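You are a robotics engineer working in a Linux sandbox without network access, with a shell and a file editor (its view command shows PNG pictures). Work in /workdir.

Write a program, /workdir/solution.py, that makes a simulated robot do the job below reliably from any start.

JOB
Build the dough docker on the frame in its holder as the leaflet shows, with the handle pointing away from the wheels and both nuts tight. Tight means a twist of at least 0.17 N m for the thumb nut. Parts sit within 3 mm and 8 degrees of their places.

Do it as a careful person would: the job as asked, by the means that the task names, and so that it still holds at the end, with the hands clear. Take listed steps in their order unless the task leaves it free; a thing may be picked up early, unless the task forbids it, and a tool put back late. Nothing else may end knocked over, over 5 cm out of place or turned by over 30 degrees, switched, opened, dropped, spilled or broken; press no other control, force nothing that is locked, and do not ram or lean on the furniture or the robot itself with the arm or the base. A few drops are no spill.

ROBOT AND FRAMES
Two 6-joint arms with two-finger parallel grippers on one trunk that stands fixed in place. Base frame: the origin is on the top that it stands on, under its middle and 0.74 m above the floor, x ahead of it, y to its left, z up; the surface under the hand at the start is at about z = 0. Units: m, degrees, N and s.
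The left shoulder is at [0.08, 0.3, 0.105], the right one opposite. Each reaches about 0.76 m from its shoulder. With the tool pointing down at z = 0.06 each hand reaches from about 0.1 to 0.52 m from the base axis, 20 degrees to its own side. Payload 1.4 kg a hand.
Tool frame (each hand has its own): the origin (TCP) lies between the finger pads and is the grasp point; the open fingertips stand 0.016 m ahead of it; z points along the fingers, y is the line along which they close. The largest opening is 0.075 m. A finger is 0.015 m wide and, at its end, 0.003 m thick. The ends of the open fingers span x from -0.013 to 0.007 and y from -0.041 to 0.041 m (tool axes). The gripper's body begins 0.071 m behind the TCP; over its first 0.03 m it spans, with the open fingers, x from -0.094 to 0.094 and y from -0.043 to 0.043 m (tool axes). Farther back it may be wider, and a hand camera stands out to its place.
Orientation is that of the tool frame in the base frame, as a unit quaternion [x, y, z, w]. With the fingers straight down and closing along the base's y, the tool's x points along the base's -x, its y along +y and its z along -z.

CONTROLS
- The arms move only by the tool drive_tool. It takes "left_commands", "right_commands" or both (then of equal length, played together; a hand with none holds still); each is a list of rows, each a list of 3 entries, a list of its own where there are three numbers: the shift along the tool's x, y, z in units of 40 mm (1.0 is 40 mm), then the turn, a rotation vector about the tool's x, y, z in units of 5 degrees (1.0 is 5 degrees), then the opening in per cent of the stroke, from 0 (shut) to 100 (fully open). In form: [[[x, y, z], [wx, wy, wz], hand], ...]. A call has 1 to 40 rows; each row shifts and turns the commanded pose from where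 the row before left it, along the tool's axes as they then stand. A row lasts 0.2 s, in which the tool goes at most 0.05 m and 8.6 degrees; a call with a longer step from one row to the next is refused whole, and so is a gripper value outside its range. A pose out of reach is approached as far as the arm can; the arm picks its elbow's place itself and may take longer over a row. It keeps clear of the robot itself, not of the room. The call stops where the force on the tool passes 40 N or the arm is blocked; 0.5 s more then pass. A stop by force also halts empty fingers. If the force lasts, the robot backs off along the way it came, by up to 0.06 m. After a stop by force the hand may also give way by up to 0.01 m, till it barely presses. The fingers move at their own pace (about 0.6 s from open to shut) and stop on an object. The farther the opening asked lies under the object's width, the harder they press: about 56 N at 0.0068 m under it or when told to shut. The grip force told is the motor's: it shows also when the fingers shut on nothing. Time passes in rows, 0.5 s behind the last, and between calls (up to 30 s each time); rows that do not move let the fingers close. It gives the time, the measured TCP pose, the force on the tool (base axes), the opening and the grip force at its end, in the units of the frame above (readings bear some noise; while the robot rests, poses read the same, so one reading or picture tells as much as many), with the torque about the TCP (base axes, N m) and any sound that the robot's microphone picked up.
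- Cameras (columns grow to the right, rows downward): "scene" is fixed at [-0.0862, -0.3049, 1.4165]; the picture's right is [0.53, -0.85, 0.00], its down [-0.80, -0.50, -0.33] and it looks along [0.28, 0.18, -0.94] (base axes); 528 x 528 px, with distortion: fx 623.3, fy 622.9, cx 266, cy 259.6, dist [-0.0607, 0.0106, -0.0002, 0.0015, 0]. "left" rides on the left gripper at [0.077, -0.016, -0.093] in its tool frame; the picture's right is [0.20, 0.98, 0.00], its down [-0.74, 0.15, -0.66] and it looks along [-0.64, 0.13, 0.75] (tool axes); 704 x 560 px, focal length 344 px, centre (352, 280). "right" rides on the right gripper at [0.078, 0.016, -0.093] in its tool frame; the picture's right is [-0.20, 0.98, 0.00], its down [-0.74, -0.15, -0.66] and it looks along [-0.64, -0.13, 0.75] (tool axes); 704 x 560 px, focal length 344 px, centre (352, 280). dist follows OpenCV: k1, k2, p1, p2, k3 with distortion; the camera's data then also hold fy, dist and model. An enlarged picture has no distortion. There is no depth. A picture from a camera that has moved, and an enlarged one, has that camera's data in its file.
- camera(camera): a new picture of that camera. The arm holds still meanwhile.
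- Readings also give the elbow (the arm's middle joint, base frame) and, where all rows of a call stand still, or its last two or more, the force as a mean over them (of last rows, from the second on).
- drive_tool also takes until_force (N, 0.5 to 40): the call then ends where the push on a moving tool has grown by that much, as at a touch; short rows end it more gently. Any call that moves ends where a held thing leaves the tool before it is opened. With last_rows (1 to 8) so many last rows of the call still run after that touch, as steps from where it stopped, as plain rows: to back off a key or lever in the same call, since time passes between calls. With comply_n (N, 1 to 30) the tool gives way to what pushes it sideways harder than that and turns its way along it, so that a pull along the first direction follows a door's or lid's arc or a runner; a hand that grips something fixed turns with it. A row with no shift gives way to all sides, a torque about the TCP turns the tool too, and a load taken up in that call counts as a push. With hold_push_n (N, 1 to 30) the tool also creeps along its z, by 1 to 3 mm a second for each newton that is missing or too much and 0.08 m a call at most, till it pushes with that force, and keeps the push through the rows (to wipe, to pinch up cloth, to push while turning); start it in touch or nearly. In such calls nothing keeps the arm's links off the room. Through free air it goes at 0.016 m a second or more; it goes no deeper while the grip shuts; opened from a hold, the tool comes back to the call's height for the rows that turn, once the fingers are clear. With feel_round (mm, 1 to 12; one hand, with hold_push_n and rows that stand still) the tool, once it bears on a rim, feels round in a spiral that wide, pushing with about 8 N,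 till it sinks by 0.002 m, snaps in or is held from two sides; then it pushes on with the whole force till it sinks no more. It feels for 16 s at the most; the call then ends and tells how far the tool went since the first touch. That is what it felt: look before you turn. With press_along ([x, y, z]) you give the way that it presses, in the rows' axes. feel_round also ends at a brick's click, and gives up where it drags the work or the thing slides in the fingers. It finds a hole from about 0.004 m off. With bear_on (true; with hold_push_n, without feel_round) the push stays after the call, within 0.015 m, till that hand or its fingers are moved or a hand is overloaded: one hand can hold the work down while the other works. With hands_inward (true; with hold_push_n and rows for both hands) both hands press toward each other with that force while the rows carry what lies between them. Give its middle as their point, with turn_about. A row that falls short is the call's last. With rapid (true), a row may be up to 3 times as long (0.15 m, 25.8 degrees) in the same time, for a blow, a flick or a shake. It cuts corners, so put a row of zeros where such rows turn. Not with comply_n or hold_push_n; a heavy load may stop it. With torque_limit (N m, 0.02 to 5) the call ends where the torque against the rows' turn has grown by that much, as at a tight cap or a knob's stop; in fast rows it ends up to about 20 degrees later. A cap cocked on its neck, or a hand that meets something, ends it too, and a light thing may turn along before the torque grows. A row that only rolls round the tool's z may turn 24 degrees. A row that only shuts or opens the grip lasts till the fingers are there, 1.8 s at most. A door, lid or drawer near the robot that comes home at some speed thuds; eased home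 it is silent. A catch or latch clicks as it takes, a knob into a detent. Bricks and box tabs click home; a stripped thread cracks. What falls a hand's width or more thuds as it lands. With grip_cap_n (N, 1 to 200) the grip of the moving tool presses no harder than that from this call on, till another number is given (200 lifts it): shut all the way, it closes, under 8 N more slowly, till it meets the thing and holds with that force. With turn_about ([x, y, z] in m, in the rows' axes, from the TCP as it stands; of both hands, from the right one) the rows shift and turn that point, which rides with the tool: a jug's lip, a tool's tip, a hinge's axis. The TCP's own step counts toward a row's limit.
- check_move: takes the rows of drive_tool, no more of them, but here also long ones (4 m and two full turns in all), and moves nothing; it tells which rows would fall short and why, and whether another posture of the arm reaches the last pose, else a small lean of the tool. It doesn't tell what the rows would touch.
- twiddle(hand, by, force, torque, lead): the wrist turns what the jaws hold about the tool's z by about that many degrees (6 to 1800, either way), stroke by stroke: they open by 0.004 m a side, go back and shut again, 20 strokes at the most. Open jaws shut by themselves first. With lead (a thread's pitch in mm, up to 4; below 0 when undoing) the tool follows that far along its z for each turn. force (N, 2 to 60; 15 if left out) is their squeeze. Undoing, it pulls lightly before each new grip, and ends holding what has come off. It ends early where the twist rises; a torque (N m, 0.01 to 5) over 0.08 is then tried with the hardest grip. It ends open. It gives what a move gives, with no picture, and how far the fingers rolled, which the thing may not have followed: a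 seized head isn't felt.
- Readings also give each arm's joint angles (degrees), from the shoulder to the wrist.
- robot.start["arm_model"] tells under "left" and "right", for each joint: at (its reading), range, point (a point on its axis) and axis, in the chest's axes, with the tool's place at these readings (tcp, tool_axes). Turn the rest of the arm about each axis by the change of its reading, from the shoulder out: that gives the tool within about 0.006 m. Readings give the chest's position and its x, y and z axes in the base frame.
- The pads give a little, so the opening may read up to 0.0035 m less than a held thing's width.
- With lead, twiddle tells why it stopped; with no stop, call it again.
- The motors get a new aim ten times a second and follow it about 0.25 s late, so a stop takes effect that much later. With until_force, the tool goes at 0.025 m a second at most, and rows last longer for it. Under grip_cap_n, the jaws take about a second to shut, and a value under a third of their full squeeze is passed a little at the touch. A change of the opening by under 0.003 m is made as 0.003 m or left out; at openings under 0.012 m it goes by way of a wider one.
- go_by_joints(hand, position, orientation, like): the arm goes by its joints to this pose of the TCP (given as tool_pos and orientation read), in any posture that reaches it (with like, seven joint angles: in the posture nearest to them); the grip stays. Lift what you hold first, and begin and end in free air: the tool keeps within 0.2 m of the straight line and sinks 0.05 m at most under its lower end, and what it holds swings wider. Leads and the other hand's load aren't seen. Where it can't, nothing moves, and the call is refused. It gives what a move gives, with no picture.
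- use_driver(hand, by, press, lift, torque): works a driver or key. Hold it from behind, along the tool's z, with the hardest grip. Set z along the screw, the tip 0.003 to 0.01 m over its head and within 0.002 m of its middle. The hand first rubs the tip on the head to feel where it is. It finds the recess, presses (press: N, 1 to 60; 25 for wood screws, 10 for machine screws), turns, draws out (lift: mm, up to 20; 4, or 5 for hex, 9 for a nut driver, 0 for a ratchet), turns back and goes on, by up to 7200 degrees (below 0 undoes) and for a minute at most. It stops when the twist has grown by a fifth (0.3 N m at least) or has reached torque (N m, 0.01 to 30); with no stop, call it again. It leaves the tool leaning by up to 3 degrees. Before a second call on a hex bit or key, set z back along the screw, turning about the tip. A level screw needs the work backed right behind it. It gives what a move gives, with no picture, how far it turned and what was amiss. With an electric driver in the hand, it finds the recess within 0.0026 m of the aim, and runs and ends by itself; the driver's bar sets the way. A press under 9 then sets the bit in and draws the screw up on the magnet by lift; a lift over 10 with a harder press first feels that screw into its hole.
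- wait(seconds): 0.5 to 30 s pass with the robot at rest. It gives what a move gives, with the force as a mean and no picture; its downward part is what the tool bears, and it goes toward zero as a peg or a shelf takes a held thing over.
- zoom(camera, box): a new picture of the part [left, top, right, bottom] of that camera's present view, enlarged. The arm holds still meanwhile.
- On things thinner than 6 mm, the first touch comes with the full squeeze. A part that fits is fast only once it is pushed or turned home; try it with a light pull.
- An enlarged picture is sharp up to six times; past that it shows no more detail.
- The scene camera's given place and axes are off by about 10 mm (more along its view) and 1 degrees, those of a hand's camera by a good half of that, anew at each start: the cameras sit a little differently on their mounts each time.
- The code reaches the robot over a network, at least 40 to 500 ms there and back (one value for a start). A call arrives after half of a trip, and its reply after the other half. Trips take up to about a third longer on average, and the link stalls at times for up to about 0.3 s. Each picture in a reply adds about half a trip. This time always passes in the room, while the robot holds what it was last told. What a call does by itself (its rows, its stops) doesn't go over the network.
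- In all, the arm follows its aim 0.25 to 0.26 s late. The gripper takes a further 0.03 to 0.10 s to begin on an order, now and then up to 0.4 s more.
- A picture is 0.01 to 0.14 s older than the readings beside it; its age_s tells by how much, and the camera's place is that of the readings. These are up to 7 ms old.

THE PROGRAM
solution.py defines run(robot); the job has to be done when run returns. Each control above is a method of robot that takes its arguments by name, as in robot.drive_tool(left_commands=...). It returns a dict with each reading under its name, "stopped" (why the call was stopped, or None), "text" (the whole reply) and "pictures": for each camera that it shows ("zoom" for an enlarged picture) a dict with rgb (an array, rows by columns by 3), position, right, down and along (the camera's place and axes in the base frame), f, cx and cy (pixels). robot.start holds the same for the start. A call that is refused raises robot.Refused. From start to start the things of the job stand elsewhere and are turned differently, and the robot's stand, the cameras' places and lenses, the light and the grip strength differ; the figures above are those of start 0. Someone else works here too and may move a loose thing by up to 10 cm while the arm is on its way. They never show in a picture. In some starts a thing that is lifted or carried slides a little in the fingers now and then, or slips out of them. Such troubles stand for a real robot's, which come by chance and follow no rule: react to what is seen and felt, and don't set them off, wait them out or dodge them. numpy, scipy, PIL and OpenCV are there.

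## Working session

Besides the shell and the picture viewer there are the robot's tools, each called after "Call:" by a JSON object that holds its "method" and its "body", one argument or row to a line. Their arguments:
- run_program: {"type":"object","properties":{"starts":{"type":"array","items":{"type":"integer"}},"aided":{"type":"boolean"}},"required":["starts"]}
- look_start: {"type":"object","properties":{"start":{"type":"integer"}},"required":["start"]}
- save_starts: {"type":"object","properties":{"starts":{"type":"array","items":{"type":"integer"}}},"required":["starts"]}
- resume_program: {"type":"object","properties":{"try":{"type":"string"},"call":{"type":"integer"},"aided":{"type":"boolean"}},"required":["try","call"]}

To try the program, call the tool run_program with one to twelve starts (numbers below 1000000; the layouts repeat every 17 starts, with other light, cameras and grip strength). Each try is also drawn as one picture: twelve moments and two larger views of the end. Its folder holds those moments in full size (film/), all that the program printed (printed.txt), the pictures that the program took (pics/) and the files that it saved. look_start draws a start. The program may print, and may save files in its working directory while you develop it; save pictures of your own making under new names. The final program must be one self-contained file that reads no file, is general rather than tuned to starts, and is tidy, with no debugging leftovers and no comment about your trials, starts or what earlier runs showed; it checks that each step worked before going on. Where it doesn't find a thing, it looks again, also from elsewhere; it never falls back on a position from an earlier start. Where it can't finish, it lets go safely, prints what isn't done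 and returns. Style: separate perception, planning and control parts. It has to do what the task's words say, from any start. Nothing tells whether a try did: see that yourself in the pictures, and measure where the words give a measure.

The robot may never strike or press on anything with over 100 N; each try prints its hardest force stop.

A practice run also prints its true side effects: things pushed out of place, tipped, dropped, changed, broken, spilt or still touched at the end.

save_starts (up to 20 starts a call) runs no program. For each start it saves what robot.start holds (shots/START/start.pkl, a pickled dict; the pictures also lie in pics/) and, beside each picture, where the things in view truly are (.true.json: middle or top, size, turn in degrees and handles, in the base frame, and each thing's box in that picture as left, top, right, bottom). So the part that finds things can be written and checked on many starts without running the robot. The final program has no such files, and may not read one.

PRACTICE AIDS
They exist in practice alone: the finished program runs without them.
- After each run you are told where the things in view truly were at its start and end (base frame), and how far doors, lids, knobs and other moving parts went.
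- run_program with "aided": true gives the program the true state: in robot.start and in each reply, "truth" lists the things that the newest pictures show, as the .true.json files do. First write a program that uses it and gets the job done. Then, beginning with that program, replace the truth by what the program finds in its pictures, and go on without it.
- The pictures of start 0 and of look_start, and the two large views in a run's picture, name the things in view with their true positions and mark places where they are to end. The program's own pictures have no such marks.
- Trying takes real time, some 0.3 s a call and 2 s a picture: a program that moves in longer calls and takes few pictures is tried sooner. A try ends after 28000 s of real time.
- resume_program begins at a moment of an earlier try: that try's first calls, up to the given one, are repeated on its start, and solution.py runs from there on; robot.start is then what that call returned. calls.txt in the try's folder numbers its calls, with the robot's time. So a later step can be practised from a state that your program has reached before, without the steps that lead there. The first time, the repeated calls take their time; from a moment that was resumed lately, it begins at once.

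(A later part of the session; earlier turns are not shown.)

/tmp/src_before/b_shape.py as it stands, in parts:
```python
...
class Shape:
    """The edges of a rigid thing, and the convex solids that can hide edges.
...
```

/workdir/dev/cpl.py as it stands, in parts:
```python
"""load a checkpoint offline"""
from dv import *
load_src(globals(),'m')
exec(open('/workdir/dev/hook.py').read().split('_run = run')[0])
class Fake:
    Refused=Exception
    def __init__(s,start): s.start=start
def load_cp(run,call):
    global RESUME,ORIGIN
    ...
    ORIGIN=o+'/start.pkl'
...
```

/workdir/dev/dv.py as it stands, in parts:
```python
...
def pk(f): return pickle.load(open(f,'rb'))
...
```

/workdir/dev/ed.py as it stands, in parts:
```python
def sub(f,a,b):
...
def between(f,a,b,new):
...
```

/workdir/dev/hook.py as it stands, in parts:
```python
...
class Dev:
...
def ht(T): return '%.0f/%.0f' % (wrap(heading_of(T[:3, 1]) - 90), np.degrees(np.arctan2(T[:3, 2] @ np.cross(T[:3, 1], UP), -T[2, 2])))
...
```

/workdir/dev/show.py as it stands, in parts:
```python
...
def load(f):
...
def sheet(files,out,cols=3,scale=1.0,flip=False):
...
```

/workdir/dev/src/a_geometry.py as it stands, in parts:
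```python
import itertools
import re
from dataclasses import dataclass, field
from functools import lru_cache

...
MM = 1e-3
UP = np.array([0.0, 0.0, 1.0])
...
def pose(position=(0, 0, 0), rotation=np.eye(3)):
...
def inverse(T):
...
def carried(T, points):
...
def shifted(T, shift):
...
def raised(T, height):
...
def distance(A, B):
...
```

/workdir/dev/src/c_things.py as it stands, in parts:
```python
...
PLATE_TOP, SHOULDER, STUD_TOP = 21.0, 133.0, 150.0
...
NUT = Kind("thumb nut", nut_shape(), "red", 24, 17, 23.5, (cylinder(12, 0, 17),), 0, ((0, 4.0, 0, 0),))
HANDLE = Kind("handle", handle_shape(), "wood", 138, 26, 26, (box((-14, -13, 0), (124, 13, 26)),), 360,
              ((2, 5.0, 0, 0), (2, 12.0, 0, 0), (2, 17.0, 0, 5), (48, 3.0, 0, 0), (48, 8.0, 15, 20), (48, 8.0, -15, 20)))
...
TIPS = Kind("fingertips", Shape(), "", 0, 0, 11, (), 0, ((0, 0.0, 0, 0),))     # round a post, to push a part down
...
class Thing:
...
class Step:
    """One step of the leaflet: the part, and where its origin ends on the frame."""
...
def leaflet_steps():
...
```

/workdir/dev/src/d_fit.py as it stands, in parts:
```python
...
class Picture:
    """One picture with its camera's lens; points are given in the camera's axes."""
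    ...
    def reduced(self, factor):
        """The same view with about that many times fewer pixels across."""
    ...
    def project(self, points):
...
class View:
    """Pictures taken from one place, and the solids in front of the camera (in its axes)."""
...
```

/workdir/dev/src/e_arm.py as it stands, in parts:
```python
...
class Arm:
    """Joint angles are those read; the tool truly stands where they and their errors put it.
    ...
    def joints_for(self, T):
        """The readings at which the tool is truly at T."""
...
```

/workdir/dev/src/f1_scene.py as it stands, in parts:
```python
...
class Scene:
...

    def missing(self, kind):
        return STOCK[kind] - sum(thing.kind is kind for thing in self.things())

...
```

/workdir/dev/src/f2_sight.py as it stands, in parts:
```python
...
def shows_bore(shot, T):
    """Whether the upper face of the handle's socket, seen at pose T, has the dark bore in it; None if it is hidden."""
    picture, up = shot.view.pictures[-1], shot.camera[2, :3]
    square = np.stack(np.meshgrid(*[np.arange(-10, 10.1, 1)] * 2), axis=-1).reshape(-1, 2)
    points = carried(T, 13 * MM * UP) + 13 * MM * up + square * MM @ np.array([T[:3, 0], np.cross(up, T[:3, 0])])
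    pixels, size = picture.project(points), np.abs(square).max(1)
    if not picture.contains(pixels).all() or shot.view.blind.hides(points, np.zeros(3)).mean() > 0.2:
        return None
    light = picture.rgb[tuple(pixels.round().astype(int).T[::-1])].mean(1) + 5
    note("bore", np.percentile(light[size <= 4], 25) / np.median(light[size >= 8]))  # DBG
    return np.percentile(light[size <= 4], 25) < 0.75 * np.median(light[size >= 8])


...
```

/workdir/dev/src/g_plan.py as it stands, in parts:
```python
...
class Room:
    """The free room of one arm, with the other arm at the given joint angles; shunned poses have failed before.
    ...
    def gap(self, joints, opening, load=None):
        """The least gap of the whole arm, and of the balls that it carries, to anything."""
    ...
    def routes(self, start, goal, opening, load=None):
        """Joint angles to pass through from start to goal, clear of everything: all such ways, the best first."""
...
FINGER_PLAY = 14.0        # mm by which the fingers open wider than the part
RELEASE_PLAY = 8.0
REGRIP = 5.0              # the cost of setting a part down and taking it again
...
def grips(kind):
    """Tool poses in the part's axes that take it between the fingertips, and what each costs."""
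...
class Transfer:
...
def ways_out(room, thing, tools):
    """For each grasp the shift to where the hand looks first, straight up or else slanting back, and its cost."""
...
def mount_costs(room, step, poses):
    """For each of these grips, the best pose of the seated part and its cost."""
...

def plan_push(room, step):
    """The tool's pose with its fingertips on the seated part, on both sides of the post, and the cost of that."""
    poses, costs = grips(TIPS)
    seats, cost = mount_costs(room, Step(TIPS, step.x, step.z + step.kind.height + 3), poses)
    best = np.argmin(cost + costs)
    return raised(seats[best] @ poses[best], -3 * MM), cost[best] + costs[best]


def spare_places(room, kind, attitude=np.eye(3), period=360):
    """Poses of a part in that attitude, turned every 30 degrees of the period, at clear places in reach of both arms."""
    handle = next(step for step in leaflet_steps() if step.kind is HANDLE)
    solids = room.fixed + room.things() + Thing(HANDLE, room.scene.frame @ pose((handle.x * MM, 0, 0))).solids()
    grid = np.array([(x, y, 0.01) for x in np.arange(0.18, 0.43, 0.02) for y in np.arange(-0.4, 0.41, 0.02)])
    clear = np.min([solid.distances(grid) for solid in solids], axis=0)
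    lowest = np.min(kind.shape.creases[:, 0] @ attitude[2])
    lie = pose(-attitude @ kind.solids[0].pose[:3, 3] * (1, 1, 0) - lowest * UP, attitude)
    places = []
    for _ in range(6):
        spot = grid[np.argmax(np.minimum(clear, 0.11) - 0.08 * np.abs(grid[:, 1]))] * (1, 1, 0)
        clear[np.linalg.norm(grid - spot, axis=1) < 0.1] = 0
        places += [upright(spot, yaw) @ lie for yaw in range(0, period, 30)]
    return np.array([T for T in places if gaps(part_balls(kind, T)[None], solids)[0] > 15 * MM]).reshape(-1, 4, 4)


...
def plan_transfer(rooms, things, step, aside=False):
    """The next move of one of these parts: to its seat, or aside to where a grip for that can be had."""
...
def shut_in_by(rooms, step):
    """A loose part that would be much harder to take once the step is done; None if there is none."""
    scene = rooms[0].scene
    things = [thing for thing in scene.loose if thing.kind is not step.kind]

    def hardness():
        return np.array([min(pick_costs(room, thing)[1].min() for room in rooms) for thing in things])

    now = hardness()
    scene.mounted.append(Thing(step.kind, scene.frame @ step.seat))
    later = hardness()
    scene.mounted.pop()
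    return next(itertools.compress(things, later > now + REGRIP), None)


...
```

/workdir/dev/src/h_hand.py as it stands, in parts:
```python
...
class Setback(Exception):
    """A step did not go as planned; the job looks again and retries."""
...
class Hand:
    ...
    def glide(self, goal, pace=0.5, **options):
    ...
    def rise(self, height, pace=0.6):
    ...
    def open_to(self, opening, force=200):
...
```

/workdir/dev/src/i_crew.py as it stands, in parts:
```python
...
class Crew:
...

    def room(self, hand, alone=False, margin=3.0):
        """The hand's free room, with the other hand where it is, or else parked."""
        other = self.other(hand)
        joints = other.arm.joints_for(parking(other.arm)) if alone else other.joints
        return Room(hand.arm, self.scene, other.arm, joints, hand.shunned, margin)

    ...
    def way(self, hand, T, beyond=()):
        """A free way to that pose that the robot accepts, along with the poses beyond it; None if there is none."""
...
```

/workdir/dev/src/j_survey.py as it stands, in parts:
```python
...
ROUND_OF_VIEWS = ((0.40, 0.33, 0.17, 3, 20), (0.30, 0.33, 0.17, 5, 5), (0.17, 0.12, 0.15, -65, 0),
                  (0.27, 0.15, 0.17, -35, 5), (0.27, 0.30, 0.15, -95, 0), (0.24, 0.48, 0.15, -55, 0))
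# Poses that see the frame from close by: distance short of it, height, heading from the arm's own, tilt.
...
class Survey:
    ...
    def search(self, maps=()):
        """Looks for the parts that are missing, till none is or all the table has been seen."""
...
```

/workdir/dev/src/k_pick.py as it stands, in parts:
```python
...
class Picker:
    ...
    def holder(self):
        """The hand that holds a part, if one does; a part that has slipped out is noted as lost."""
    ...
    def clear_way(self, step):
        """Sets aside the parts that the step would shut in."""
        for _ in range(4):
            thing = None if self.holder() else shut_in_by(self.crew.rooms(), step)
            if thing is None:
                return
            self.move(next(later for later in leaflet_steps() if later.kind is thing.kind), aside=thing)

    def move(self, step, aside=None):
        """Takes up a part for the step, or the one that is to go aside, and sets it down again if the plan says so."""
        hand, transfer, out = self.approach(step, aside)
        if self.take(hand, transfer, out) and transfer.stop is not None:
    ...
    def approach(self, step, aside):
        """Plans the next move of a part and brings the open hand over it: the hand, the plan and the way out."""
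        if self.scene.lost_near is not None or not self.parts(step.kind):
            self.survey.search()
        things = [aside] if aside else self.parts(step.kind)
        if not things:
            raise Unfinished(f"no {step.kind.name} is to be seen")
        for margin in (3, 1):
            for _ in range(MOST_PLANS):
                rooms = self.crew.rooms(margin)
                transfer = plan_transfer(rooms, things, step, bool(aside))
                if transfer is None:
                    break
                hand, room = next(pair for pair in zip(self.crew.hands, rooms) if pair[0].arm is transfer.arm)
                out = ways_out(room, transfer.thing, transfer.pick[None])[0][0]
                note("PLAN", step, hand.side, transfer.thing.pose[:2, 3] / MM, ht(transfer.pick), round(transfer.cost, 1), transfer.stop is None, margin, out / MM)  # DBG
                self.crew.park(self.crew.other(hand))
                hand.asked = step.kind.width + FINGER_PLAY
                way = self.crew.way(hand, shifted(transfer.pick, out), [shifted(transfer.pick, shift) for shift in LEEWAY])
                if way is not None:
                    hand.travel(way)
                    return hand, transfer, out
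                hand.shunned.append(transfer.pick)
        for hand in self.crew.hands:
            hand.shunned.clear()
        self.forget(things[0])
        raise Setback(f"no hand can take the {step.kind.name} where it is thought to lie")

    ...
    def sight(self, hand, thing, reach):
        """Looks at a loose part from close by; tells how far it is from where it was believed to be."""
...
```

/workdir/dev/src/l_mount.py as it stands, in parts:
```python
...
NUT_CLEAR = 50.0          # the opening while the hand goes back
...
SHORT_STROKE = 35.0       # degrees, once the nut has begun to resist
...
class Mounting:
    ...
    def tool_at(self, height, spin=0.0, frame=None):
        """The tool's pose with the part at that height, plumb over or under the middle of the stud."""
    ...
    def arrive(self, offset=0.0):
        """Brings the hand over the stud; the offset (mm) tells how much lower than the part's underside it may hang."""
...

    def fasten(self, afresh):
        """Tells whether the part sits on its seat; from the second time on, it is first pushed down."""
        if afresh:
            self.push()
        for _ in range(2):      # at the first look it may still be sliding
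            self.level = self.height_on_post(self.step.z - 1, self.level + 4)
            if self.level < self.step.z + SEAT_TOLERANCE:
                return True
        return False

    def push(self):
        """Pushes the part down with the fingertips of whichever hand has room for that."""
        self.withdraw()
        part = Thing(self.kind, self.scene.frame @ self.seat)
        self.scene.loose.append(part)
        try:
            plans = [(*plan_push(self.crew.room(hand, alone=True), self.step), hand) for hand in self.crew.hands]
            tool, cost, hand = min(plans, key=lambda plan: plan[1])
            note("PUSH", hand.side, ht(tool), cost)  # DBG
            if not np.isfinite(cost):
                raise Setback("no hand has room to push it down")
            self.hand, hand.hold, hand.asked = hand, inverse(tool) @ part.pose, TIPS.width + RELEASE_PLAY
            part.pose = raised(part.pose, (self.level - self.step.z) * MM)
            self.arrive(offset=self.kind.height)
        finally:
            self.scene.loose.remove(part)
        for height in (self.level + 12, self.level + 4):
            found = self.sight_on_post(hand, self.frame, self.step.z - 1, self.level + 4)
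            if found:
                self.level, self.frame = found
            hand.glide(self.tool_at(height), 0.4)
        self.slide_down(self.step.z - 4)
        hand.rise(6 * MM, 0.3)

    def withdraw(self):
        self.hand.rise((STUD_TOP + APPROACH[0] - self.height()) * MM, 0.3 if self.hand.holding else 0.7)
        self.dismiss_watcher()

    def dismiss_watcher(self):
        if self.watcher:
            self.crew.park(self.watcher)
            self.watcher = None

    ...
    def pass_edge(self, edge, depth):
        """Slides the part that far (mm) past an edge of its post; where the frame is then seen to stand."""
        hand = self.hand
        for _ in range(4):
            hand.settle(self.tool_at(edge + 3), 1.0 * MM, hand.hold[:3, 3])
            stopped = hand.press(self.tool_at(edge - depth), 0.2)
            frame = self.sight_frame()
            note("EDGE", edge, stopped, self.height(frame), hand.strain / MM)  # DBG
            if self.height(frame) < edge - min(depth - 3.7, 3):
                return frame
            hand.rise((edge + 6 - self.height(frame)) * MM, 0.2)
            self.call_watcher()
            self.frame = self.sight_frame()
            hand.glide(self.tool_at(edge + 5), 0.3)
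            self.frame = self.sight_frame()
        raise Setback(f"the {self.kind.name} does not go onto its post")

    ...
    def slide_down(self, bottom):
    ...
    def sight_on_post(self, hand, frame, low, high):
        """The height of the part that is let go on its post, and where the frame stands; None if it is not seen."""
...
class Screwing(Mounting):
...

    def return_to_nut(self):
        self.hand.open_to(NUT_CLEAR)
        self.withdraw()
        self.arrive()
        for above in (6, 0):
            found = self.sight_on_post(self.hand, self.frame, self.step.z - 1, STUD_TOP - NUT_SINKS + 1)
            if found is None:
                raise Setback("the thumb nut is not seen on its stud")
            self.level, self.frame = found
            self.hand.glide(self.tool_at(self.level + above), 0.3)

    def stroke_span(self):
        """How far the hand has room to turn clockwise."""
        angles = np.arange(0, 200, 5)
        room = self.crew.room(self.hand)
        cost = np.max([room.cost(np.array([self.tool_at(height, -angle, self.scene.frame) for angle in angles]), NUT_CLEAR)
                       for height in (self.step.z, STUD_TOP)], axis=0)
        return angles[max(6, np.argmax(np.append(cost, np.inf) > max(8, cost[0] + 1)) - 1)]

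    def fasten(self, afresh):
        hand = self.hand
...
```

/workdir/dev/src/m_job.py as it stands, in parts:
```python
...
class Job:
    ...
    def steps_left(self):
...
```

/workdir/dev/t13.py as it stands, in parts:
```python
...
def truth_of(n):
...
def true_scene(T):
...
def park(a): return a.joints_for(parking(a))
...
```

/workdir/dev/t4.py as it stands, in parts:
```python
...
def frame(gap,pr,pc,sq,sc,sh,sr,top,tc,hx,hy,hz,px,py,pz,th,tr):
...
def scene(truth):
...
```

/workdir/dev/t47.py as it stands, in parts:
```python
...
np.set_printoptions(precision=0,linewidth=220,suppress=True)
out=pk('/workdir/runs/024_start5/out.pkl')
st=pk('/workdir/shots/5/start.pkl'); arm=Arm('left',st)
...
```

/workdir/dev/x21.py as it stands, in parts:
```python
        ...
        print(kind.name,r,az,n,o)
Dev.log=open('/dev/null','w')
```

```bash
cd /workdir/dev && export OMP_NUM_THREADS=1 && grep -H "sight handle" /workdir/runs/02[0-3]*/log.txt /workdir/runs/01[5-9]*/log.txt | cut -c1-200 | sed 's#/workdir/runs/##' | head -70; python - <<'E'
import pickle,glob
d=pickle.load(open(sorted(glob.glob('/workdir/runs/023_start13/dbg/*sight.pkl'))[0],'rb'))
print([t for t in d['truth'] if 'handle' in t['name']])
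E
```

```text
020_start0/log.txt: 380   413 sight handle 0.74 [-0.4 -5.9 -1.2] est-true [-0.4 -2.7 -1.2] yaw 0.2 true tilt 0 est 0.0
020_start0/log.txt: 382   414 sight handle 0.74 [0.4 0.3 0.7] est-true [-0.1 -2.5 -0.5] yaw 0.3 true tilt 0 est 0.0
020_start0/log.txt: 385   417 sight handle 0.75 [-0.   2.6 -0.7] est-true [-0.4  0.1 -1.2] yaw 0.5 true tilt 0 est 0.0
020_start0/log.txt: 401   436 sight handle 0.69 [3.1 1.1 2.1] est-true [0.4 4.5 2.1] yaw -0.8 true tilt 0 est 0.0
020_start0/log.txt: 403   437 sight handle 0.71 [ 0.3 -0.4 -0.2] est-true [0.6 4.1 1.8] yaw -0.9 true tilt 0 est 0.0
020_start0/log.txt: 405   439 sight handle 0.67 [-2.5 -1.8 -0.3] est-true [-1.4  2.1  1.5] yaw -0.4 true tilt 0 est 0.0
020_start0/log.txt: 424   465 sight handle 0.61 [ 2.4 -1.7 -0.1] est-true [-1.1  4.6 -0.1] yaw -0.4 true tilt 90 est 0.0
020_start0/log.txt: 426   467 sight handle 0.56 [-1.5 -2.5  0.1] est-true [-1.8  2.  -0. ] yaw 0.4 true tilt 90 est 0.0
020_start7/log.txt: 524   651 sight handle 0.69 [-0.8 -8.2  1.9] est-true [ 1.7 -4.4  1.9] yaw -0.6 true tilt 0 est 0.0
020_start7/log.txt: 526   653 sight handle 0.7 [-0.3  0.4 -0.2] est-true [ 1.5 -4.1  1.6] yaw -0.7 true tilt 0 est 0.0
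020_start7/log.txt: 528   655 sight handle 0.69 [-0.8 -0.2  0.8] est-true [ 0.7 -4.2  2.5] yaw -0.6 true tilt 0 est 0.0
020_start7/log.txt: 543   682 sight handle 0.74 [-4.   6.1  1.3] est-true [-1.4  3.5  1.3] yaw -0.3 true tilt 0 est 0.0
020_start7/log.txt: 545   683 sight handle 0.72 [ 0.2 -0.3  0.6] est-true [-1.3  3.2  1.9] yaw -0.3 true tilt 0 est 0.0
020_start7/log.txt: 548   686 sight handle 0.72 [ 0.2 -0.1 -0.4] est-true [-1.1  3.   1.6] yaw -0.4 true tilt 0 est 0.0
020_start7/log.txt: 562   708 sight handle 0.72 [-1.2  1.   1.4] est-true [0.1 4.1 1.4] yaw 0.7 true tilt 0 est 0.0
020_start7/log.txt: 565   711 sight handle 0.74 [ 0.3 -0.3 -0.5] est-true [0.5 3.9 0.9] yaw 0.5 true tilt 0 est 0.0
020_start7/log.txt: 581   728 sight handle 0.74 [ 0.7 -1.9  1.1] est-true [-0.2  4.6  1.1] yaw 1.1 true tilt 0 est 0.0
020_start7/log.txt: 584   731 sight handle 0.74 [-0.4  0.1 -0.2] est-true [-0.5  4.7  0.9] yaw 1.0 true tilt 0 est 0.0
022_start7/log.txt: 524   650 sight handle 0.72 [-0.7 -7.   1.6] est-true [ 1.8 -3.3  1.6] yaw -0.7 true tilt 0 est 0.0
022_start7/log.txt: 526   652 sight handle 0.7 [-0.4  0.1  0.3] est-true [ 1.4 -3.3  1.9] yaw -0.8 true tilt 0 est 0.0
022_start7/log.txt: 528   654 sight handle 0.68 [-1.  -1.1  1.2] est-true [ 0.2 -4.   3.1] yaw -0.3 true tilt 0 est 0.0
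022_start7/log.txt: 541   670 sight handle 0.68 [-2.9  1.5  3.5] est-true [ 0.2 -1.5  3.5] yaw 0.1 true tilt 0 est 0.0
022_start7/log.txt: 543   671 sight handle 0.69 [-1.2 -0.5  0.2] est-true [-1.1 -2.1  3.7] yaw -0.0 true tilt 0 est 0.0
022_start7/log.txt: 546   674 sight handle 0.86 [ 0.2  1.3 -1.7] est-true [0.7 0.2 2. ] yaw 2.0 true tilt 0 est 0.0
023_start11/log.txt: 409   465 sight handle 0.68 [-4.8 -3.1  0.1] est-true [-0.7  3.2  0.1] yaw 0.5 true tilt 0 est 0.0
023_start11/log.txt: 411   467 sight handle 0.77 [-12.1  -4.5  13.8] est-true [-0.2  3.1  0.9] yaw 0.2 true tilt 0 est 90.0
023_start11/log.txt: 414   477 sight handle 0.76 [ 1.8 -2.5 -0.2] est-true [2.  0.6 0.7] yaw -0.3 true tilt 0 est 90.0
023_start11/log.txt: 416   479 sight handle 0.75 [-0.1 -0.3 -0.5] est-true [1.9 0.3 0.1] yaw -0.2 true tilt 0 est 90.0
023_start11/log.txt: 437   514 sight handle 0.69 [-3.5 -8.7  1.8] est-true [ 1.5 -0.3  1.8] yaw -0.1 true tilt 90 est 90.0
023_start11/log.txt: 439   516 sight handle 0.63 [-0.1 -0.5 -0. ] est-true [ 1.5 -0.8  1.8] yaw -0.3 true tilt 90 est 90.0
023_start11/log.txt: 441   518 sight handle 0.67 [ 0.5  0.5 -1.2] est-true [ 1.9 -0.4  0.6] yaw -0.2 true tilt 90 est 90.0
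023_start11/log.txt: 461   551 sight handle 0.74 [-6.   7.6  1.7] est-true [-0.1  2.2  1.7] yaw 0.2 true tilt 0 est 0.0
023_start11/log.txt: 463   553 sight handle 0.73 [ 0.6  0.1 -0.1] est-true [0.5 2.4 1.6] yaw 0.1 true tilt 0 est 0.0
023_start11/log.txt: 466   556 sight handle 0.72 [-0.8 -0.9 -0.1] est-true [-0.3  1.6  1.6] yaw 0.0 true tilt 0 est 0.0
023_start11/log.txt: 483   582 sight handle 0.69 [ 5.8 -5.1  1.3] est-true [ 2.7 -3.1  1.3] yaw -0.1 true tilt 0 est 0.0
023_start11/log.txt: 485   583 sight handle 0.68 [ 1.1 -0.8  0.1] est-true [ 3.7 -3.9  1.4] yaw -0.2 true tilt 0 est 0.0
023_start11/log.txt: 488   586 sight handle 0.67 [-0.6  2.2  0.3] est-true [ 3.7 -1.7  1.6] yaw 0.4 true tilt 0 est 0.0
023_start13/log.txt: 392   421 sight handle 0.84 [13.9  5.2 10.9] est-true [-0.3 -1.9 -2.1] yaw -1.1 true tilt 0 est 90.0
023_start13/log.txt: 398   433 sight handle 0.85 [18.1  7.4 10.5] est-true [ 0.1  0.6 -2.5] yaw -0.8 true tilt 0 est 90.0
023_start13/log.txt: 404   446 sight handle 0.86 [18.1  7.1 10.2] est-true [ 0.3  0.2 -2.8] yaw -0.8 true tilt 0 est 90.0
023_start13/log.txt: 410   459 sight handle 0.86 [14.7  8.4  9.1] est-true [-0.2  0.6 -3.9] yaw -0.8 true tilt 0 est 90.0
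023_start13/log.txt: 416   471 sight handle 0.85 [22.4  6.5  9.6] est-true [ 0.5  0.9 -3.4] yaw -0.8 true tilt 0 est 90.0
023_start13/log.txt: 422   484 sight handle 0.85 [19.   7.3 11. ] est-true [ 0.5  0.4 -2. ] yaw -0.8 true tilt 0 est 90.0
023_start15/log.txt: 359   520 sight handle 0.62 [ 2.5 -1.6 -0.6] est-true [ 3.1 -2.6 -0.6] yaw 0.2 true tilt 0 est 0.0
023_start15/log.txt: 361   523 sight handle 0.68 [ 0.1  0.  -0.1] est-true [ 3.3 -2.5 -0.7] yaw 0.1 true tilt 0 est 0.0
023_start15/log.txt: 377   555 sight handle 0.8 [13.  -3.6 17.6] est-true [-0.2 -4.6  4.6] yaw -0.2 true tilt 0 est 90.0
023_start15/log.txt: 382   572 sight handle 0.66 [ 0.9  6.1 -2.8] est-true [1.  1.5 1.8] yaw 0.1 true tilt 0 est 90.0
023_start15/log.txt: 384   574 sight handle 0.67 [0.2 0.2 0.5] est-true [1.2 1.6 2.2] yaw 0.1 true tilt 0 est 90.0
023_start15/log.txt: 386   577 sight handle 0.64 [-0.5 -1.1 -0.6] est-true [0.9 0.5 1.6] yaw 0.3 true tilt 0 est 90.0
023_start15/log.txt: 406   618 sight handle 0.7 [ 1.7 -0.6  1.3] est-true [ 2.2 -1.8  1.3] yaw 0.2 true tilt 90 est 90.0
023_start15/log.txt: 408   621 sight handle 0.7 [-1.  -0.3 -1.4] est-true [ 1.2 -2.  -0. ] yaw 0.0 true tilt 90 est 90.0
023_start15/log.txt: 428   662 sight handle 0.52 [-0.   0.6  0.3] est-true [-26.8 -15.3   0.3] yaw 0.9 true tilt 0 est 90.0
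023_start15/log.txt: 431   666 sight handle 0.54 [12.1  5.8 -0.5] est-true [-14.9  -9.   -0.2] yaw 0.4 true tilt 0 est 90.0
023_start15/log.txt: 451   704 sight handle 0.75 [-2.7 -6.2 -0.2] est-true [ 0.  -5.8 -0.2] yaw -0.2 true tilt 0 est 0.0
023_start15/log.txt: 453   706 sight handle 0.8 [11.3 -4.6 13.7] est-true [ 0.6 -3.7  0.5] yaw 0.2 true tilt 0 est 90.0
023_start15/log.txt: 458   723 sight handle 0.7 [-10.5  12.3  13.3] est-true [1.3 1.6 0.8] yaw 0.4 true tilt 0 est 180.0
023_start15/log.txt: 463   737 sight handle 0.74 [-1.2 -7.4 -0.9] est-true [-0.4 -5.5 -0.1] yaw -0.2 true tilt 0 est 180.0
023_start15/log.txt: 465   739 sight handle 0.83 [-10.1   8.5 -12.2] est-true [ 0.9 -4.1  0.7] yaw 0.2 true tilt 0 est 90.0
023_start15/log.txt: 470   757 sight handle 0.71 [ 12.4  -2.1 -12.9] est-true [2.4 0.6 0.8] yaw 0.3 true tilt 0 est 0.0
023_start15/log.txt: 475   771 sight handle 0.78 [  9.5 -11.   12.9] est-true [ 0.8 -3.5  0.6] yaw 0.2 true tilt 0 est 90.0
023_start15/log.txt: 480   789 sight handle 0.73 [-9.7 11.3 13.1] est-true [2.2 0.9 0.8] yaw 0.3 true tilt 0 est 180.0
023_start15/log.txt: 485   803 sight handle 0.78 [-12.3   2.7 -12.9] est-true [ 0.8 -3.2  0.8] yaw 0.2 true tilt 0 est 90.0
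023_start15/log.txt: 490   821 sight handle 0.7 [ 11.3  -2.2 -12.8] est-true [1.3 1.4 1. ] yaw 0.4 true tilt 0 est 0.0
023_start15/log.txt: 495   835 sight handle 0.74 [-0.8 -6.7 -1.1] est-true [ 0.  -5.1 -0.1] yaw -0.1 true tilt 0 est 0.0
023_start15/log.txt: 497   837 sight handle 0.81 [11.8 -5.6 13.5] est-true [ 1.  -4.   0.4] yaw 0.2 true tilt 0 est 90.0
023_start15/log.txt: 502   855 sight handle 0.67 [1.4 4.7 0.5] est-true [2.6 0.5 0.9] yaw 0.5 true tilt 0 est 90.0
023_start15/log.txt: 504   857 sight handle 0.7 [-12.1   7.3  13.3] est-true [1.4 1.1 1.2] yaw 0.3 true tilt 0 est 180.0
023_start15/log.txt: 509   871 sight handle 0.73 [-1.3 -6.3 -1.3] est-true [-0.3 -5.  -0.1] yaw -0.2 true tilt 0 est 180.0
023_start15/log.txt: 511   873 sight handle 0.81 [-10.2   8.5 -12.3] est-true [ 0.9 -3.5  0.6] yaw 0.2 true tilt 0 est 90.0
023_start15/log.txt: 516   891 sight handle 0.66 [-0.2  4.8  0.6] est-true [1.1 1.1 1.2] yaw 0.6 true tilt 0 est 90.0
[{'name': 'docker handle', 'centre': [0.669, -0.461, 0.013], 'size': [0.138, 0.026, 0.026], 'yaw': -69.0, 'tilt': 0, 'foot_top_z': [0.0, 0.026]}]
```

```bash
cd /workdir/dev && export OMP_NUM_THREADS=1 && cat > t49.py <<'E'
from cpl import *
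from show import sheet
Dev.log=open('/dev/null','w')
out=[]; ims=[]
class S: pass
def ratio_note(*a): out.append(a[1])
note=ratio_note
for log in sorted(glob.glob('/workdir/runs/02[0-3]*/log.txt')):
    d=os.path.dirname(log); row=[]
    for l in open(log):
        if 'sight handle' not in l: continue
        f='%s/dbg/%04d_sight.pkl'%(d,int(l.split()[0]))
        if not os.path.exists(f): continue
        p=pickle.load(open(f,'rb')); tilt=re.search(r'true tilt (\d+)',l).group(1)
        pics=[Picture(cv2.imdecode(a,1),fo,c) for a,fo,c in p['pics']]
        b=Shape(); b.solids=p['blind']
        s=S(); s.view=View([pics[-1].reduced(1.41)],b); s.camera=p['camera']; out.clear()
        r=shows_bore(s,p['poses'][0]); row.append('%s:%s'%(tilt,'%.2f'%out[0] if out else '-'))
        if out and ((tilt=='0')!=(out[0]<.65) or (tilt=='0')!=(out[0]<.85)):
            u=pics[0].project(carried(p['poses'][0],13*MM*UP)).astype(int); im=np.pad(pics[0].rgb,((100,100),(100,100),(0,0)))[u[1]:u[1]+200,u[0]:u[0]+200,::-1].copy()
            ims.append((f[-34:-10].replace('/dbg','')+' '+row[-1],im))
    print(d[-11:],' '.join(row))
if ims: sheet(ims[:24],'/tmp/bore.png',6,1.0)
E
python t49.py; cat show.py
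```

```text
/020_start0 0:- 0:- 0:- 0:- 0:- 0:- 90:- 90:-
/020_start7 0:- 0:- 0:- 0:- 0:- 0:- 0:- 0:- 0:- 0:-
/022_start7 0:- 0:- 0:- 0:- 0:- 0:-
023_start11 0:- 0:- 0:- 0:- 90:- 90:- 90:- 0:- 0:- 0:- 0:- 0:- 0:-
023_start13 0:- 0:- 0:- 0:- 0:- 0:-
023_start15 0:- 0:- 0:- 0:- 0:- 0:- 90:- 90:- 0:- 0:- 0:- 0:- 0:- 0:- 0:- 0:- 0:- 0:- 0:- 0:- 0:- 0:- 0:- 0:- 0:- 0:- 0:- 0:- 0:- 0:- 0:- 0:- 0:- 0:- 0:- 0:- 0:- 0:- 0:- 0:- 0:- 0:- 0:- 0:- 0:- 0:- 0:- 0:- 0:- 0:- 0:- 0:- 0:- 0:- 0:- 0:- 0:- 0:- 0:- 0:- 0:- 0:- 0:- 0:- 0:- 0:- 0:- 0:- 0:- 0:- 0:- 0:-
023_start16 0:- 0:- 0:- 0:- 0:- 90:- 90:- 90:- 0:- 0:- 0:- 90:- 90:- 90:- 180:- 180:- 180:-
/023_start2 0:- 0:-
/023_start5 
import sys,pickle,cv2,numpy as np
def load(f):
    if f.endswith('.pkl'): return pickle.load(open(f,'rb'))['rgb'][:,:,::-1].copy()
    return cv2.imread(f)
def sheet(files,out,cols=3,scale=1.0,flip=False):
    ims=[]
    for f in files:
        im=load(f) if isinstance(f,str) else f[1]
        if flip: im=im[::-1,::-1].copy()
        if im.shape[:2]!=(560,704):
            k=min(560/im.shape[0],704/im.shape[1]); im=cv2.resize(im,None,fx=k,fy=k); c=np.zeros((560,704,3),np.uint8); c[:im.shape[0],:im.shape[1]]=im[:560,:704]; im=c
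        im=cv2.resize(im,None,fx=scale,fy=scale,interpolation=cv2.INTER_AREA)
        cv2.putText(im,(f if isinstance(f,str) else f[0]).split('/')[-1][:40],(4,14),0,.5,(0,255,255),1); ims.append(im)
    while len(ims)%cols: ims.append(ims[0]*0)
    cv2.imwrite(out,np.vstack([np.hstack(ims[i:i+cols]) for i in range(0,len(ims),cols)]))
if __name__=='__main__':
    sheet(sys.argv[5:],sys.argv[1],int(sys.argv[2]),float(sys.argv[3]),int(sys.argv[4]))
```

```bash
cd /workdir/dev && export OMP_NUM_THREADS=1 && sed -i 's/^note=ratio_note/import cpl; cpl.note=ratio_note/' t49.py && python t49.py
```

```text
/020_start0 0:0.44 0:0.43 0:0.40 0:0.06 0:0.06 0:0.08 90:0.96 90:0.95
/020_start7 0:0.08 0:0.08 0:0.09 0:0.12 0:0.12 0:0.13 0:0.15 0:0.15 0:0.15 0:0.14
/022_start7 0:0.12 0:0.10 0:0.14 0:0.40 0:0.41 0:0.78
023_start11 0:0.49 0:0.48 0:0.07 0:0.09 90:0.93 90:0.92 90:1.00 0:0.17 0:0.16 0:0.22 0:0.52 0:0.52 0:0.53
023_start13 0:0.42 0:0.44 0:0.48 0:0.44 0:0.50 0:0.44
023_start15 0:0.36 0:0.27 0:0.55 0:0.08 0:0.08 0:0.16 90:1.00 90:1.00 0:1.08 0:0.34 0:0.58 0:0.60 0:0.05 0:0.60 0:0.61 0:0.05 0:0.60 0:0.05 0:0.60 0:0.06 0:0.62 0:0.60 0:0.05 0:0.05 0:0.60 0:0.61 0:0.05 0:0.05 0:0.60 0:0.60 0:0.05 0:0.59 0:0.05 0:0.05 0:0.60 0:0.05 0:0.61 0:0.60 0:0.05 0:0.61 0:0.61 0:0.05 0:0.61 0:0.05 0:0.61 0:0.60 0:0.05 0:0.60 0:0.60 0:0.05 0:0.59 0:0.61 0:0.05 0:0.05 0:0.61 0:0.62 0:0.05 0:0.59 0:0.62 0:0.06 0:0.59 0:0.60 0:0.06 0:0.60 0:0.59 0:0.05 0:0.60 0:0.61 0:0.05 0:0.59 0:0.60 0:0.55
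023_start16 0:0.11 0:0.15 0:0.14 0:0.07 0:0.14 90:0.99 90:0.99 90:1.02 0:0.22 0:0.13 0:0.24 90:1.00 90:0.98 90:0.97 180:0.07 180:0.07 180:0.06
/023_start2 0:0.09 0:0.10
/023_start5 
```

```bash
cd /workdir/dev && export OMP_NUM_THREADS=1 && cat ed.py && grep -n "checkpoint\|PLAN" /workdir/runs/023_start2/log.txt | cut -c1-170 | tail -32
```

```text
def sub(f,a,b):
    f='/workdir/dev/src/'+f; s=open(f).read(); assert s.count(a)==1,(f,a,s.count(a)); open(f,'w').write(s.replace(a,b))
def between(f,a,b,new):
    f='/workdir/dev/src/'+f; s=open(f).read(); i=s.index(a); j=s.index(b,i) if b else len(s); open(f,'w').write(s[:i]+new+s[j:])
126: 183   205 checkpoint step 183 real 293 cpu 27
127: 183   205 PLAN spacer ring on the round post, 38 mm up left [ 0.3 -0. ] -50/35 0.1 True
157: 211   236 checkpoint step 211 real 340 cpu 30
158: 211   236 PLAN wheel on the round post, 48 mm up left [0.3 0.1] -44/30 0.1 True
185: 236   264 checkpoint step 236 real 385 cpu 32
186: 236   264 PLAN spacer ring on the round post, 62 mm up left [0.2 0.3] 20/30 0.7 True
188: 237   264 PLAN spacer ring on the round post, 62 mm up left [0.2 0.3] 40/30 0.8 True
219: 266   299 checkpoint step 266 real 439 cpu 36
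220: 266   299 PLAN wheel on the round post, 72 mm up right [0.2 0. ] 71/30 0.0 True
249: 295   338 checkpoint step 295 real 500 cpu 39
250: 295   338 PLAN spacer ring on the round post, 86 mm up right [0.1 0.3] 130/50 60.5 True
252: 296   338 PLAN spacer ring on the round post, 86 mm up right [0.1 0.3] -40/-40 67.4 True
259: 305   359 PLAN spacer ring on the round post, 86 mm up right [0.1 0.3] 130/50 66.1 True
261: 308   366 PLAN spacer ring on the round post, 86 mm up right [0.1 0.3] -40/-40 69.8 True
295: 341   411 checkpoint step 341 real 630 cpu 49
296: 341   411 PLAN wheel on the round post, 96 mm up left [0.1 0.1] -41/30 0.2 True
325: 371   450 checkpoint step 371 real 706 cpu 53
326: 371   450 PLAN sleeve on the square post, 0 mm up right [0.5 0.1] -0/40 1.0 True
374: 419   514 checkpoint step 419 real 843 cpu 60
375: 419   514 PLAN handle on the square post, 43 mm up right [ 0.2 -0.1] 16/30 0.9 True
413: 458   568 checkpoint step 458 real 966 cpu 68
414: 458   568 PLAN sleeve on the square post, 69 mm up left [ 0.5 -0. ] -100/50 2.7 True
454: 499   627 checkpoint step 499 real 1095 cpu 77
455: 499   627 PLAN top link on both studs, 112 mm up left [ 0.3 -0.3] -88/45 2.2 True
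481: 529   665 checkpoint step 529 real 1166 cpu 83
482: 529   665 PLAN thumb nut on the round post, 120 mm up right [ 0.4 -0.3] -10/40 4.1 True
528: 574   729 checkpoint fasten 574 real 1409 cpu 95
571: 652   966 checkpoint step 652 real 2527 cpu 111
572: 652   966 PLAN thumb nut on the square post, 120 mm up right [ 0.4 -0.2] 0/-5 13.8 False
573: 652   966 PLAN thumb nut on the square post, 120 mm up right [ 0.4 -0.2] -10/-10 15.4 False
579: 658   977 PLAN thumb nut on the square post, 120 mm up right [ 0.4 -0.2] -10/-10 17.5 False
585: 664   987 PLAN thumb nut on the square post, 120 mm up right [ 0.4 -0.2] -10/-10 16.6 False
```

```bash
cd /workdir/dev && export OMP_NUM_THREADS=1 && python - <<'E'
from ed import *
sub('f2_sight.py','< 0.75 * np.median','< 0.78 * np.median')
sub('j_survey.py','(0.24, 0.48, 0.15, -55, 0))','(0.24, 0.45, 0.15, -55, 0))')
E
cat > t50.py <<'E'
from cpl import *
import time
for run,call in (('023_start2',419),('023_start13',389),('023_start16',395)):
    job=load_cp(run,call); step=job.steps_left[0]; t=time.time()
    rooms=job.crew.rooms(); th=shut_in_by(rooms,step)
    print(run,step,th and (th.kind.name,th.pose[:3,3]/MM),'%.1fs'%(time.time()-t))
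    if th:
        st=next(l for l in leaflet_steps() if l.kind is th.kind)
        p=plan_transfer(rooms,[th],st,True); print(p.arm.side,ht(p.pick),p.cost,p.stop[:3,3]/MM)
        th.pose=p.stop; th=shut_in_by(rooms,step); print(' then',th and (th.kind.name,th.pose[:3,3]/MM))
E
python t50.py
```

```text
023_start2 handle on the square post, 43 mm up ('thumb nut', array([ 430.2, -183. ,   -0. ])) 0.6s
right 10/30 9.014146943369752 [260.  80.   0.]
 then None
023_start13 handle on the square post, 43 mm up ('thumb nut', array([ 562.6, -155.8,    0. ])) 0.8s
right 20/30 10.4673959600763 [180.   0.   0.]
 then None
023_start16 handle on the square post, 43 mm up None 0.8s
```

```bash
cd /workdir/dev && export OMP_NUM_THREADS=1 && cat > /tmp/e6.py <<'E'
import sys; sys.path.insert(0,'/workdir/dev')
from ed import *
sub('a_geometry.py','import re\n','import re\nfrom contextlib import contextmanager\n')
sub('f1_scene.py','''    def missing(self, kind):''','''    @contextmanager
    def including(self, thing):
        """For a while, one more thing stands in the way."""
        self.loose.append(thing)
        try:
            yield
        finally:
            self.loose.remove(thing)

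    def missing(self, kind):''')
sub('g_plan.py','''    scene.mounted.append(Thing(step.kind, scene.frame @ step.seat))
    later = hardness()
    scene.mounted.pop()
    return next(itertools.compress(things, later > now + REGRIP), None)''','''    with scene.including(Thing(step.kind, scene.frame @ step.seat)):
        return next(itertools.compress(things, hardness() > now + REGRIP), None)''')
between('g_plan.py','def plan_push(','def spare_places','''def plan_touch(rooms, step):
    """The arm, the grip and the seated part's pose that suit the step best, for a part that is not yet held."""
    poses, costs = grips(step.kind)
    seats, cost = map(np.array, zip(*[mount_costs(room, step, poses) for room in rooms]))
    a, k = np.unravel_index(np.argmin(cost + costs), cost.shape)
    return (rooms[a].arm, poses[k], seats[a, k]) if np.isfinite(cost[a, k]) else None


''')
sub('i_crew.py','''    def room(self, hand''','''    def hand_of(self, arm):
        return next(hand for hand in self.hands if hand.arm is arm)

    def room(self, hand''')
sub('k_pick.py','''                hand, room = next(pair for pair in zip(self.crew.hands, rooms) if pair[0].arm is transfer.arm)
                out = ways_out(room, transfer.thing, transfer.pick[None])[0][0]
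''','''                hand = self.crew.hand_of(transfer.arm)
                out = ways_out(self.crew.room(hand, True, margin), transfer.thing, transfer.pick[None])[0][0]
''')
sub('k_pick.py','''                rooms = self.crew.rooms(margin)
                transfer = plan_transfer(rooms, things, step, bool(aside))
''','''                transfer = plan_transfer(self.crew.rooms(margin), things, step, bool(aside))
''')
sub('k_pick.py','''        for _ in range(4):
            thing = None if self.holder() else shut_in_by(self.crew.rooms(), step)
            if thing is None:
                return
''','''        for _ in range(4):
            if self.holder():
                return
            if self.scene.lost_near is not None:
                self.survey.search()
            thing = shut_in_by(self.crew.rooms(), step)
            if thing is None:
                return
''')
between('l_mount.py','    def push(self):','    def withdraw(self):','''    def push(self):
        """Pushes the part down with the fingertips of whichever hand has room for that."""
        self.withdraw()
        with self.scene.including(Thing(self.kind, self.scene.frame @ self.seat)):
            hand, grip, tips = self.free_hand(Step(TIPS, self.step.x, self.step.z + self.kind.height + 3))
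        hand.hold, hand.asked = inverse(raised(tips @ grip, -3 * MM)) @ self.scene.frame @ self.seat, TIPS.width + RELEASE_PLAY
        self.come_back(hand, (12, 4), offset=self.kind.height)
        self.slide_down(self.step.z - 4)
        hand.rise(6 * MM, 0.3)

    def free_hand(self, step):
        """The hand that has the most room for that step, its grip, and the pose of what it would seat."""
        plan = plan_touch(self.crew.rooms(), step) or plan_touch(self.crew.rooms(margin=1), step)
        if plan is None:
            raise Setback(f"no hand has room to get at the {self.kind.name}")
        note("TOUCH", plan[0].side, ht(plan[2] @ plan[1]))  # DBG
        return self.crew.hand_of(plan[0]), *plan[1:]

    def come_back(self, hand, heights, offset=0.0):
        """Brings an empty hand to the part on its post; it looks before it goes to each of those heights over it."""
        self.hand = hand
        with self.scene.including(Thing(self.kind, raised(self.scene.frame @ self.seat, (self.level - self.step.z) * MM))):
            self.arrive(offset)
        for above in heights:
            found = self.sight_on_post(hand, self.frame, self.step.z - 1, self.level + 4)
            if found:
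                self.level, self.frame = found
            elif self.kind is NUT:
                raise Setback("the thumb nut is not seen on its stud")
            hand.glide(self.tool_at(self.level + above), 0.3)

''')
between('l_mount.py','    def return_to_nut(self):','    def fasten(self, afresh):\n        hand = self.hand','''    def return_to_nut(self):
        """Gets round the nut anew, with the hand and the grip that have the most room to turn it."""
        self.hand.open_to(NUT_CLEAR)
        self.withdraw()
        hand, grip, seat = self.free_hand(self.step)
        self.seat, hand.hold, hand.asked = inverse(self.scene.frame) @ seat, inverse(grip), NUT_CLEAR
        self.come_back(hand, (6, 0))

    def stroke_span(self):
        """How far the hand has room to turn clockwise."""
        angles = np.arange(0, 200, 5)
        room = self.crew.room(self.hand, margin=2)
        cost = np.max([room.cost(np.array([self.tool_at(height, -angle, self.scene.frame) for angle in angles]), NUT_CLEAR)
                       for height in (self.step.z, STUD_TOP)], axis=0)
        easy = np.cumprod(np.isfinite(cost) & (cost <= max(8, cost[0] + 1))).sum()
        if not easy or angles[easy - 1] < SHORT_STROKE:
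            raise Setback("the hand has no room to turn the nut")
        return angles[easy - 1]

''')
sub('l_mount.py','''        hand = self.hand
        if afresh or distance(hand.tool, self.tool_at(self.level)) > 10 * MM:
            self.return_to_nut()
        self.dismiss_watcher()
        span = self.stroke_span()
''','''        if afresh or distance(self.hand.tool, self.tool_at(self.level)) > 10 * MM:
            self.return_to_nut()
        self.dismiss_watcher()
        hand, span = self.hand, self.stroke_span()
''')
E
python /tmp/e6.py && python build.py final && python lint.py; cat build.py; cat x21.py; ls x*.py; grep -n "experiment" -A25 x19.py | head -60
```

```text
2503 lines
longest line 139
"""build.py final | build.py dev|EXPERIMENT.py [RUN CALL]"""
import sys,glob,re,os
src=''.join(open(f).read() for f in sorted(glob.glob('/workdir/dev/src/*.py')))
if sys.argv[1]=='final':
    src=src.replace("        if not self.crew.scene.things():  # DBG\n    ","")
    out=''.join(l for l in src.splitlines(True) if '# DBG' not in l).rstrip()+'\n'
else:
    out=src+open('/workdir/dev/hook.py').read()+(open(sys.argv[1]).read() if sys.argv[1]!='dev' else '')
    out=out.replace("    job = Job(robot)\n","")
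    if len(sys.argv)>2:
        d=glob.glob('/workdir/runs/%s'%sys.argv[2])[0]
        o=d
        while not os.path.exists(o+'/start.pkl'): o=re.search(r"ORIGIN = '(.*)/start.pkl'",open(o+'/solution.py').read()).group(1)
        out+="\nRESUME = '%s/cp/%04d.pkl'\nORIGIN = '%s/start.pkl'\n"%(d,int(sys.argv[3]),o); print(os.path.basename(d))
compile(out,'solution.py','exec'); open('/workdir/solution.py','w').write(out); print(len(out.splitlines()),'lines')
def run(robot):
    crew=Crew(robot); hand=crew.hands[0]; arm=hand.arm; s=crew.scene; s.holder=s.frame=upright((.45,0,0),-90)
    for h in crew.hands: crew.park(h)
    for kind,r,az in [(WHEEL,68,52)]+[(k,r,az) for k in (RING,WHEEL) for r,az in ((58,-8),(62,-35),(75,-55),(90,-62),(90,62),(110,-75))]:
        th=Thing(kind,upright(np.append(arm.base[:2],0)+direction(float(az))*r*MM)); s.loose=[th]; hand.shunned.clear(); o=''
        for n in range(40):
            room=crew.room(hand,alone=True); picks,cost=pick_costs(room,th); k=cost.argmin()
            if np.isinf(cost[k]): break
            hand.asked=kind.width+FINGER_PLAY
            way=crew.way(hand,raised(picks[k],HOVER),[shifted(picks[k],x) for x in LEEWAY])
            if way is not None: o='OK %s cost %.0f'%(ht(picks[k]),cost[k]); break
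            hand.shunned.append(picks[k])
        print(kind.name,r,az,n,o)
Dev.log=open('/dev/null','w')
x1.py
x2.py
x20.py
x21.py
x3.py
x4.py
x5.py
x6.py
x7.pygrep: x19.py: No such file or directory
```

```bash
cd /workdir/dev && export OMP_NUM_THREADS=1 && cat > t51.py <<'E'
from t13 import *
for n in map(int,sys.argv[1:]):
    st=pk(f'/workdir/shots/{n}/start.pkl'); arms=[Arm(h,st) for h in ('left','right')]; s=true_scene(truth_of(n)); o=[]; t=time.time(); moves=0
    R=lambda m=3:[Room(a,s,b,park(b),margin=m) for a,b in (arms,arms[::-1])]
    pg=[round(float(r.gap(park(r.arm)[None],75)[0]/MM)) for r in R()]
    for step in leaflet_steps():
      if step.kind is HANDLE:
        for _ in range(4):
            th=shut_in_by(R(),step)
            if not th: break
            p=plan_transfer(R(),[th],next(l for l in leaflet_steps() if l.kind is th.kind),True); o.append('aside %s c%.0f'%(th.kind.name,p.cost)); th.pose=p.stop; moves+=1
      for k in range(5):
        th=[x for x in s.loose if x.kind is step.kind]
        if not th: o.append('missing '+step.kind.name); break
        m=3; p=plan_transfer(R(),th,step)
        if not p: m=1; p=plan_transfer(R(1),th,step)
        if not p: o.append('NONE %s %s'%(step.kind.name,[x.pose[:2,3].round(2) for x in th])); s.loose.remove(th[0]); break
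        room=[r for r in R(m) if r.arm is p.arm][0]; out=ways_out(room,p.thing,p.pick[None])[0][0]
        way=next(room.routes(park(p.arm),p.arm.joints_for(shifted(p.pick,out)),step.kind.width+FINGER_PLAY),None)
        moves+=1
        if p.cost>12 or m==1 or way is None or out[2]<.039: o.append('%s %s c%.0f m%d%s%s%s'%(step.kind.name.split()[-1],p.arm.side[0],p.cost,m,'' if p.stop is None else ' hop',' NOWAY' if way is None else '',' slant' if out[2]<.039 else ''))
        if p.stop is None: s.loose.remove(p.thing); break
        p.thing.pose=p.stop
      s.mounted.append(Thing(step.kind,s.frame@step.seat))
    print(n,'park',pg,'moves',moves,'%.0fs'%(time.time()-t),'; '.join(o),flush=True)
E
(python t51.py 0 1 2 3 4 5 6 7 8 > /tmp/a.txt 2>&1 &  python t51.py 9 10 11 12 13 14 15 16 > /tmp/b.txt 2>&1; wait); cat /tmp/a.txt /tmp/b.txt
```

```text
0 park [30, 30] moves 15 12s 
1 park [30, 30] moves 15 8s 
2 park [30, 30] moves 17 13s ring l c26 m3 hop slant; aside thumb nut c9
3 park [30, 30] moves 15 9s 
4 park [30, 30] moves 16 13s 
5 park [30, 30] moves 15 9s 
6 park [30, 30] moves 15 8s 
7 park [30, 30] moves 16 11s 
8 park [30, 30] moves 15 11s 
9 park [30, 30] moves 15 8s 
10 park [30, 30] moves 16 12s 
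11 park [30, 30] moves 17 13s 
12 park [30, 30] moves 17 14s 
13 park [30, 30] moves 19 17s aside thumb nut c10; handle r c32 m3 hop
14 park [30, 30] moves 15 10s 
15 park [30, 18] moves 17 13s 
16 park [30, 30] moves 16 13s 
```

```bash
cd /workdir/runs && grep -H "slipped\|no longer" */printed.txt | cut -c1-160 | head -20; for f in 020_start7 022_start7 020_start0; do echo $f; grep -n "leaves\|left the\|slip\|thud" $f/log.txt | cut -c1-220 | head; done
```

```text
020_start0/printed.txt:a handle has slipped out of the right hand
020_start7
101: 228   295   > heard: thud
022_start7
180: 762  1109   > stopped in row 24 (right hand): the held thing left the tool; the commanded pose is now the measured one
020_start0
359: 412   447   > stopped in row 6 (right hand): the held thing left the tool; the commanded pose is now the measured one
360: 412   447 SETBACK stopped in row 6 (right hand): the held thing left the tool; the commanded pose is now the measured one
```

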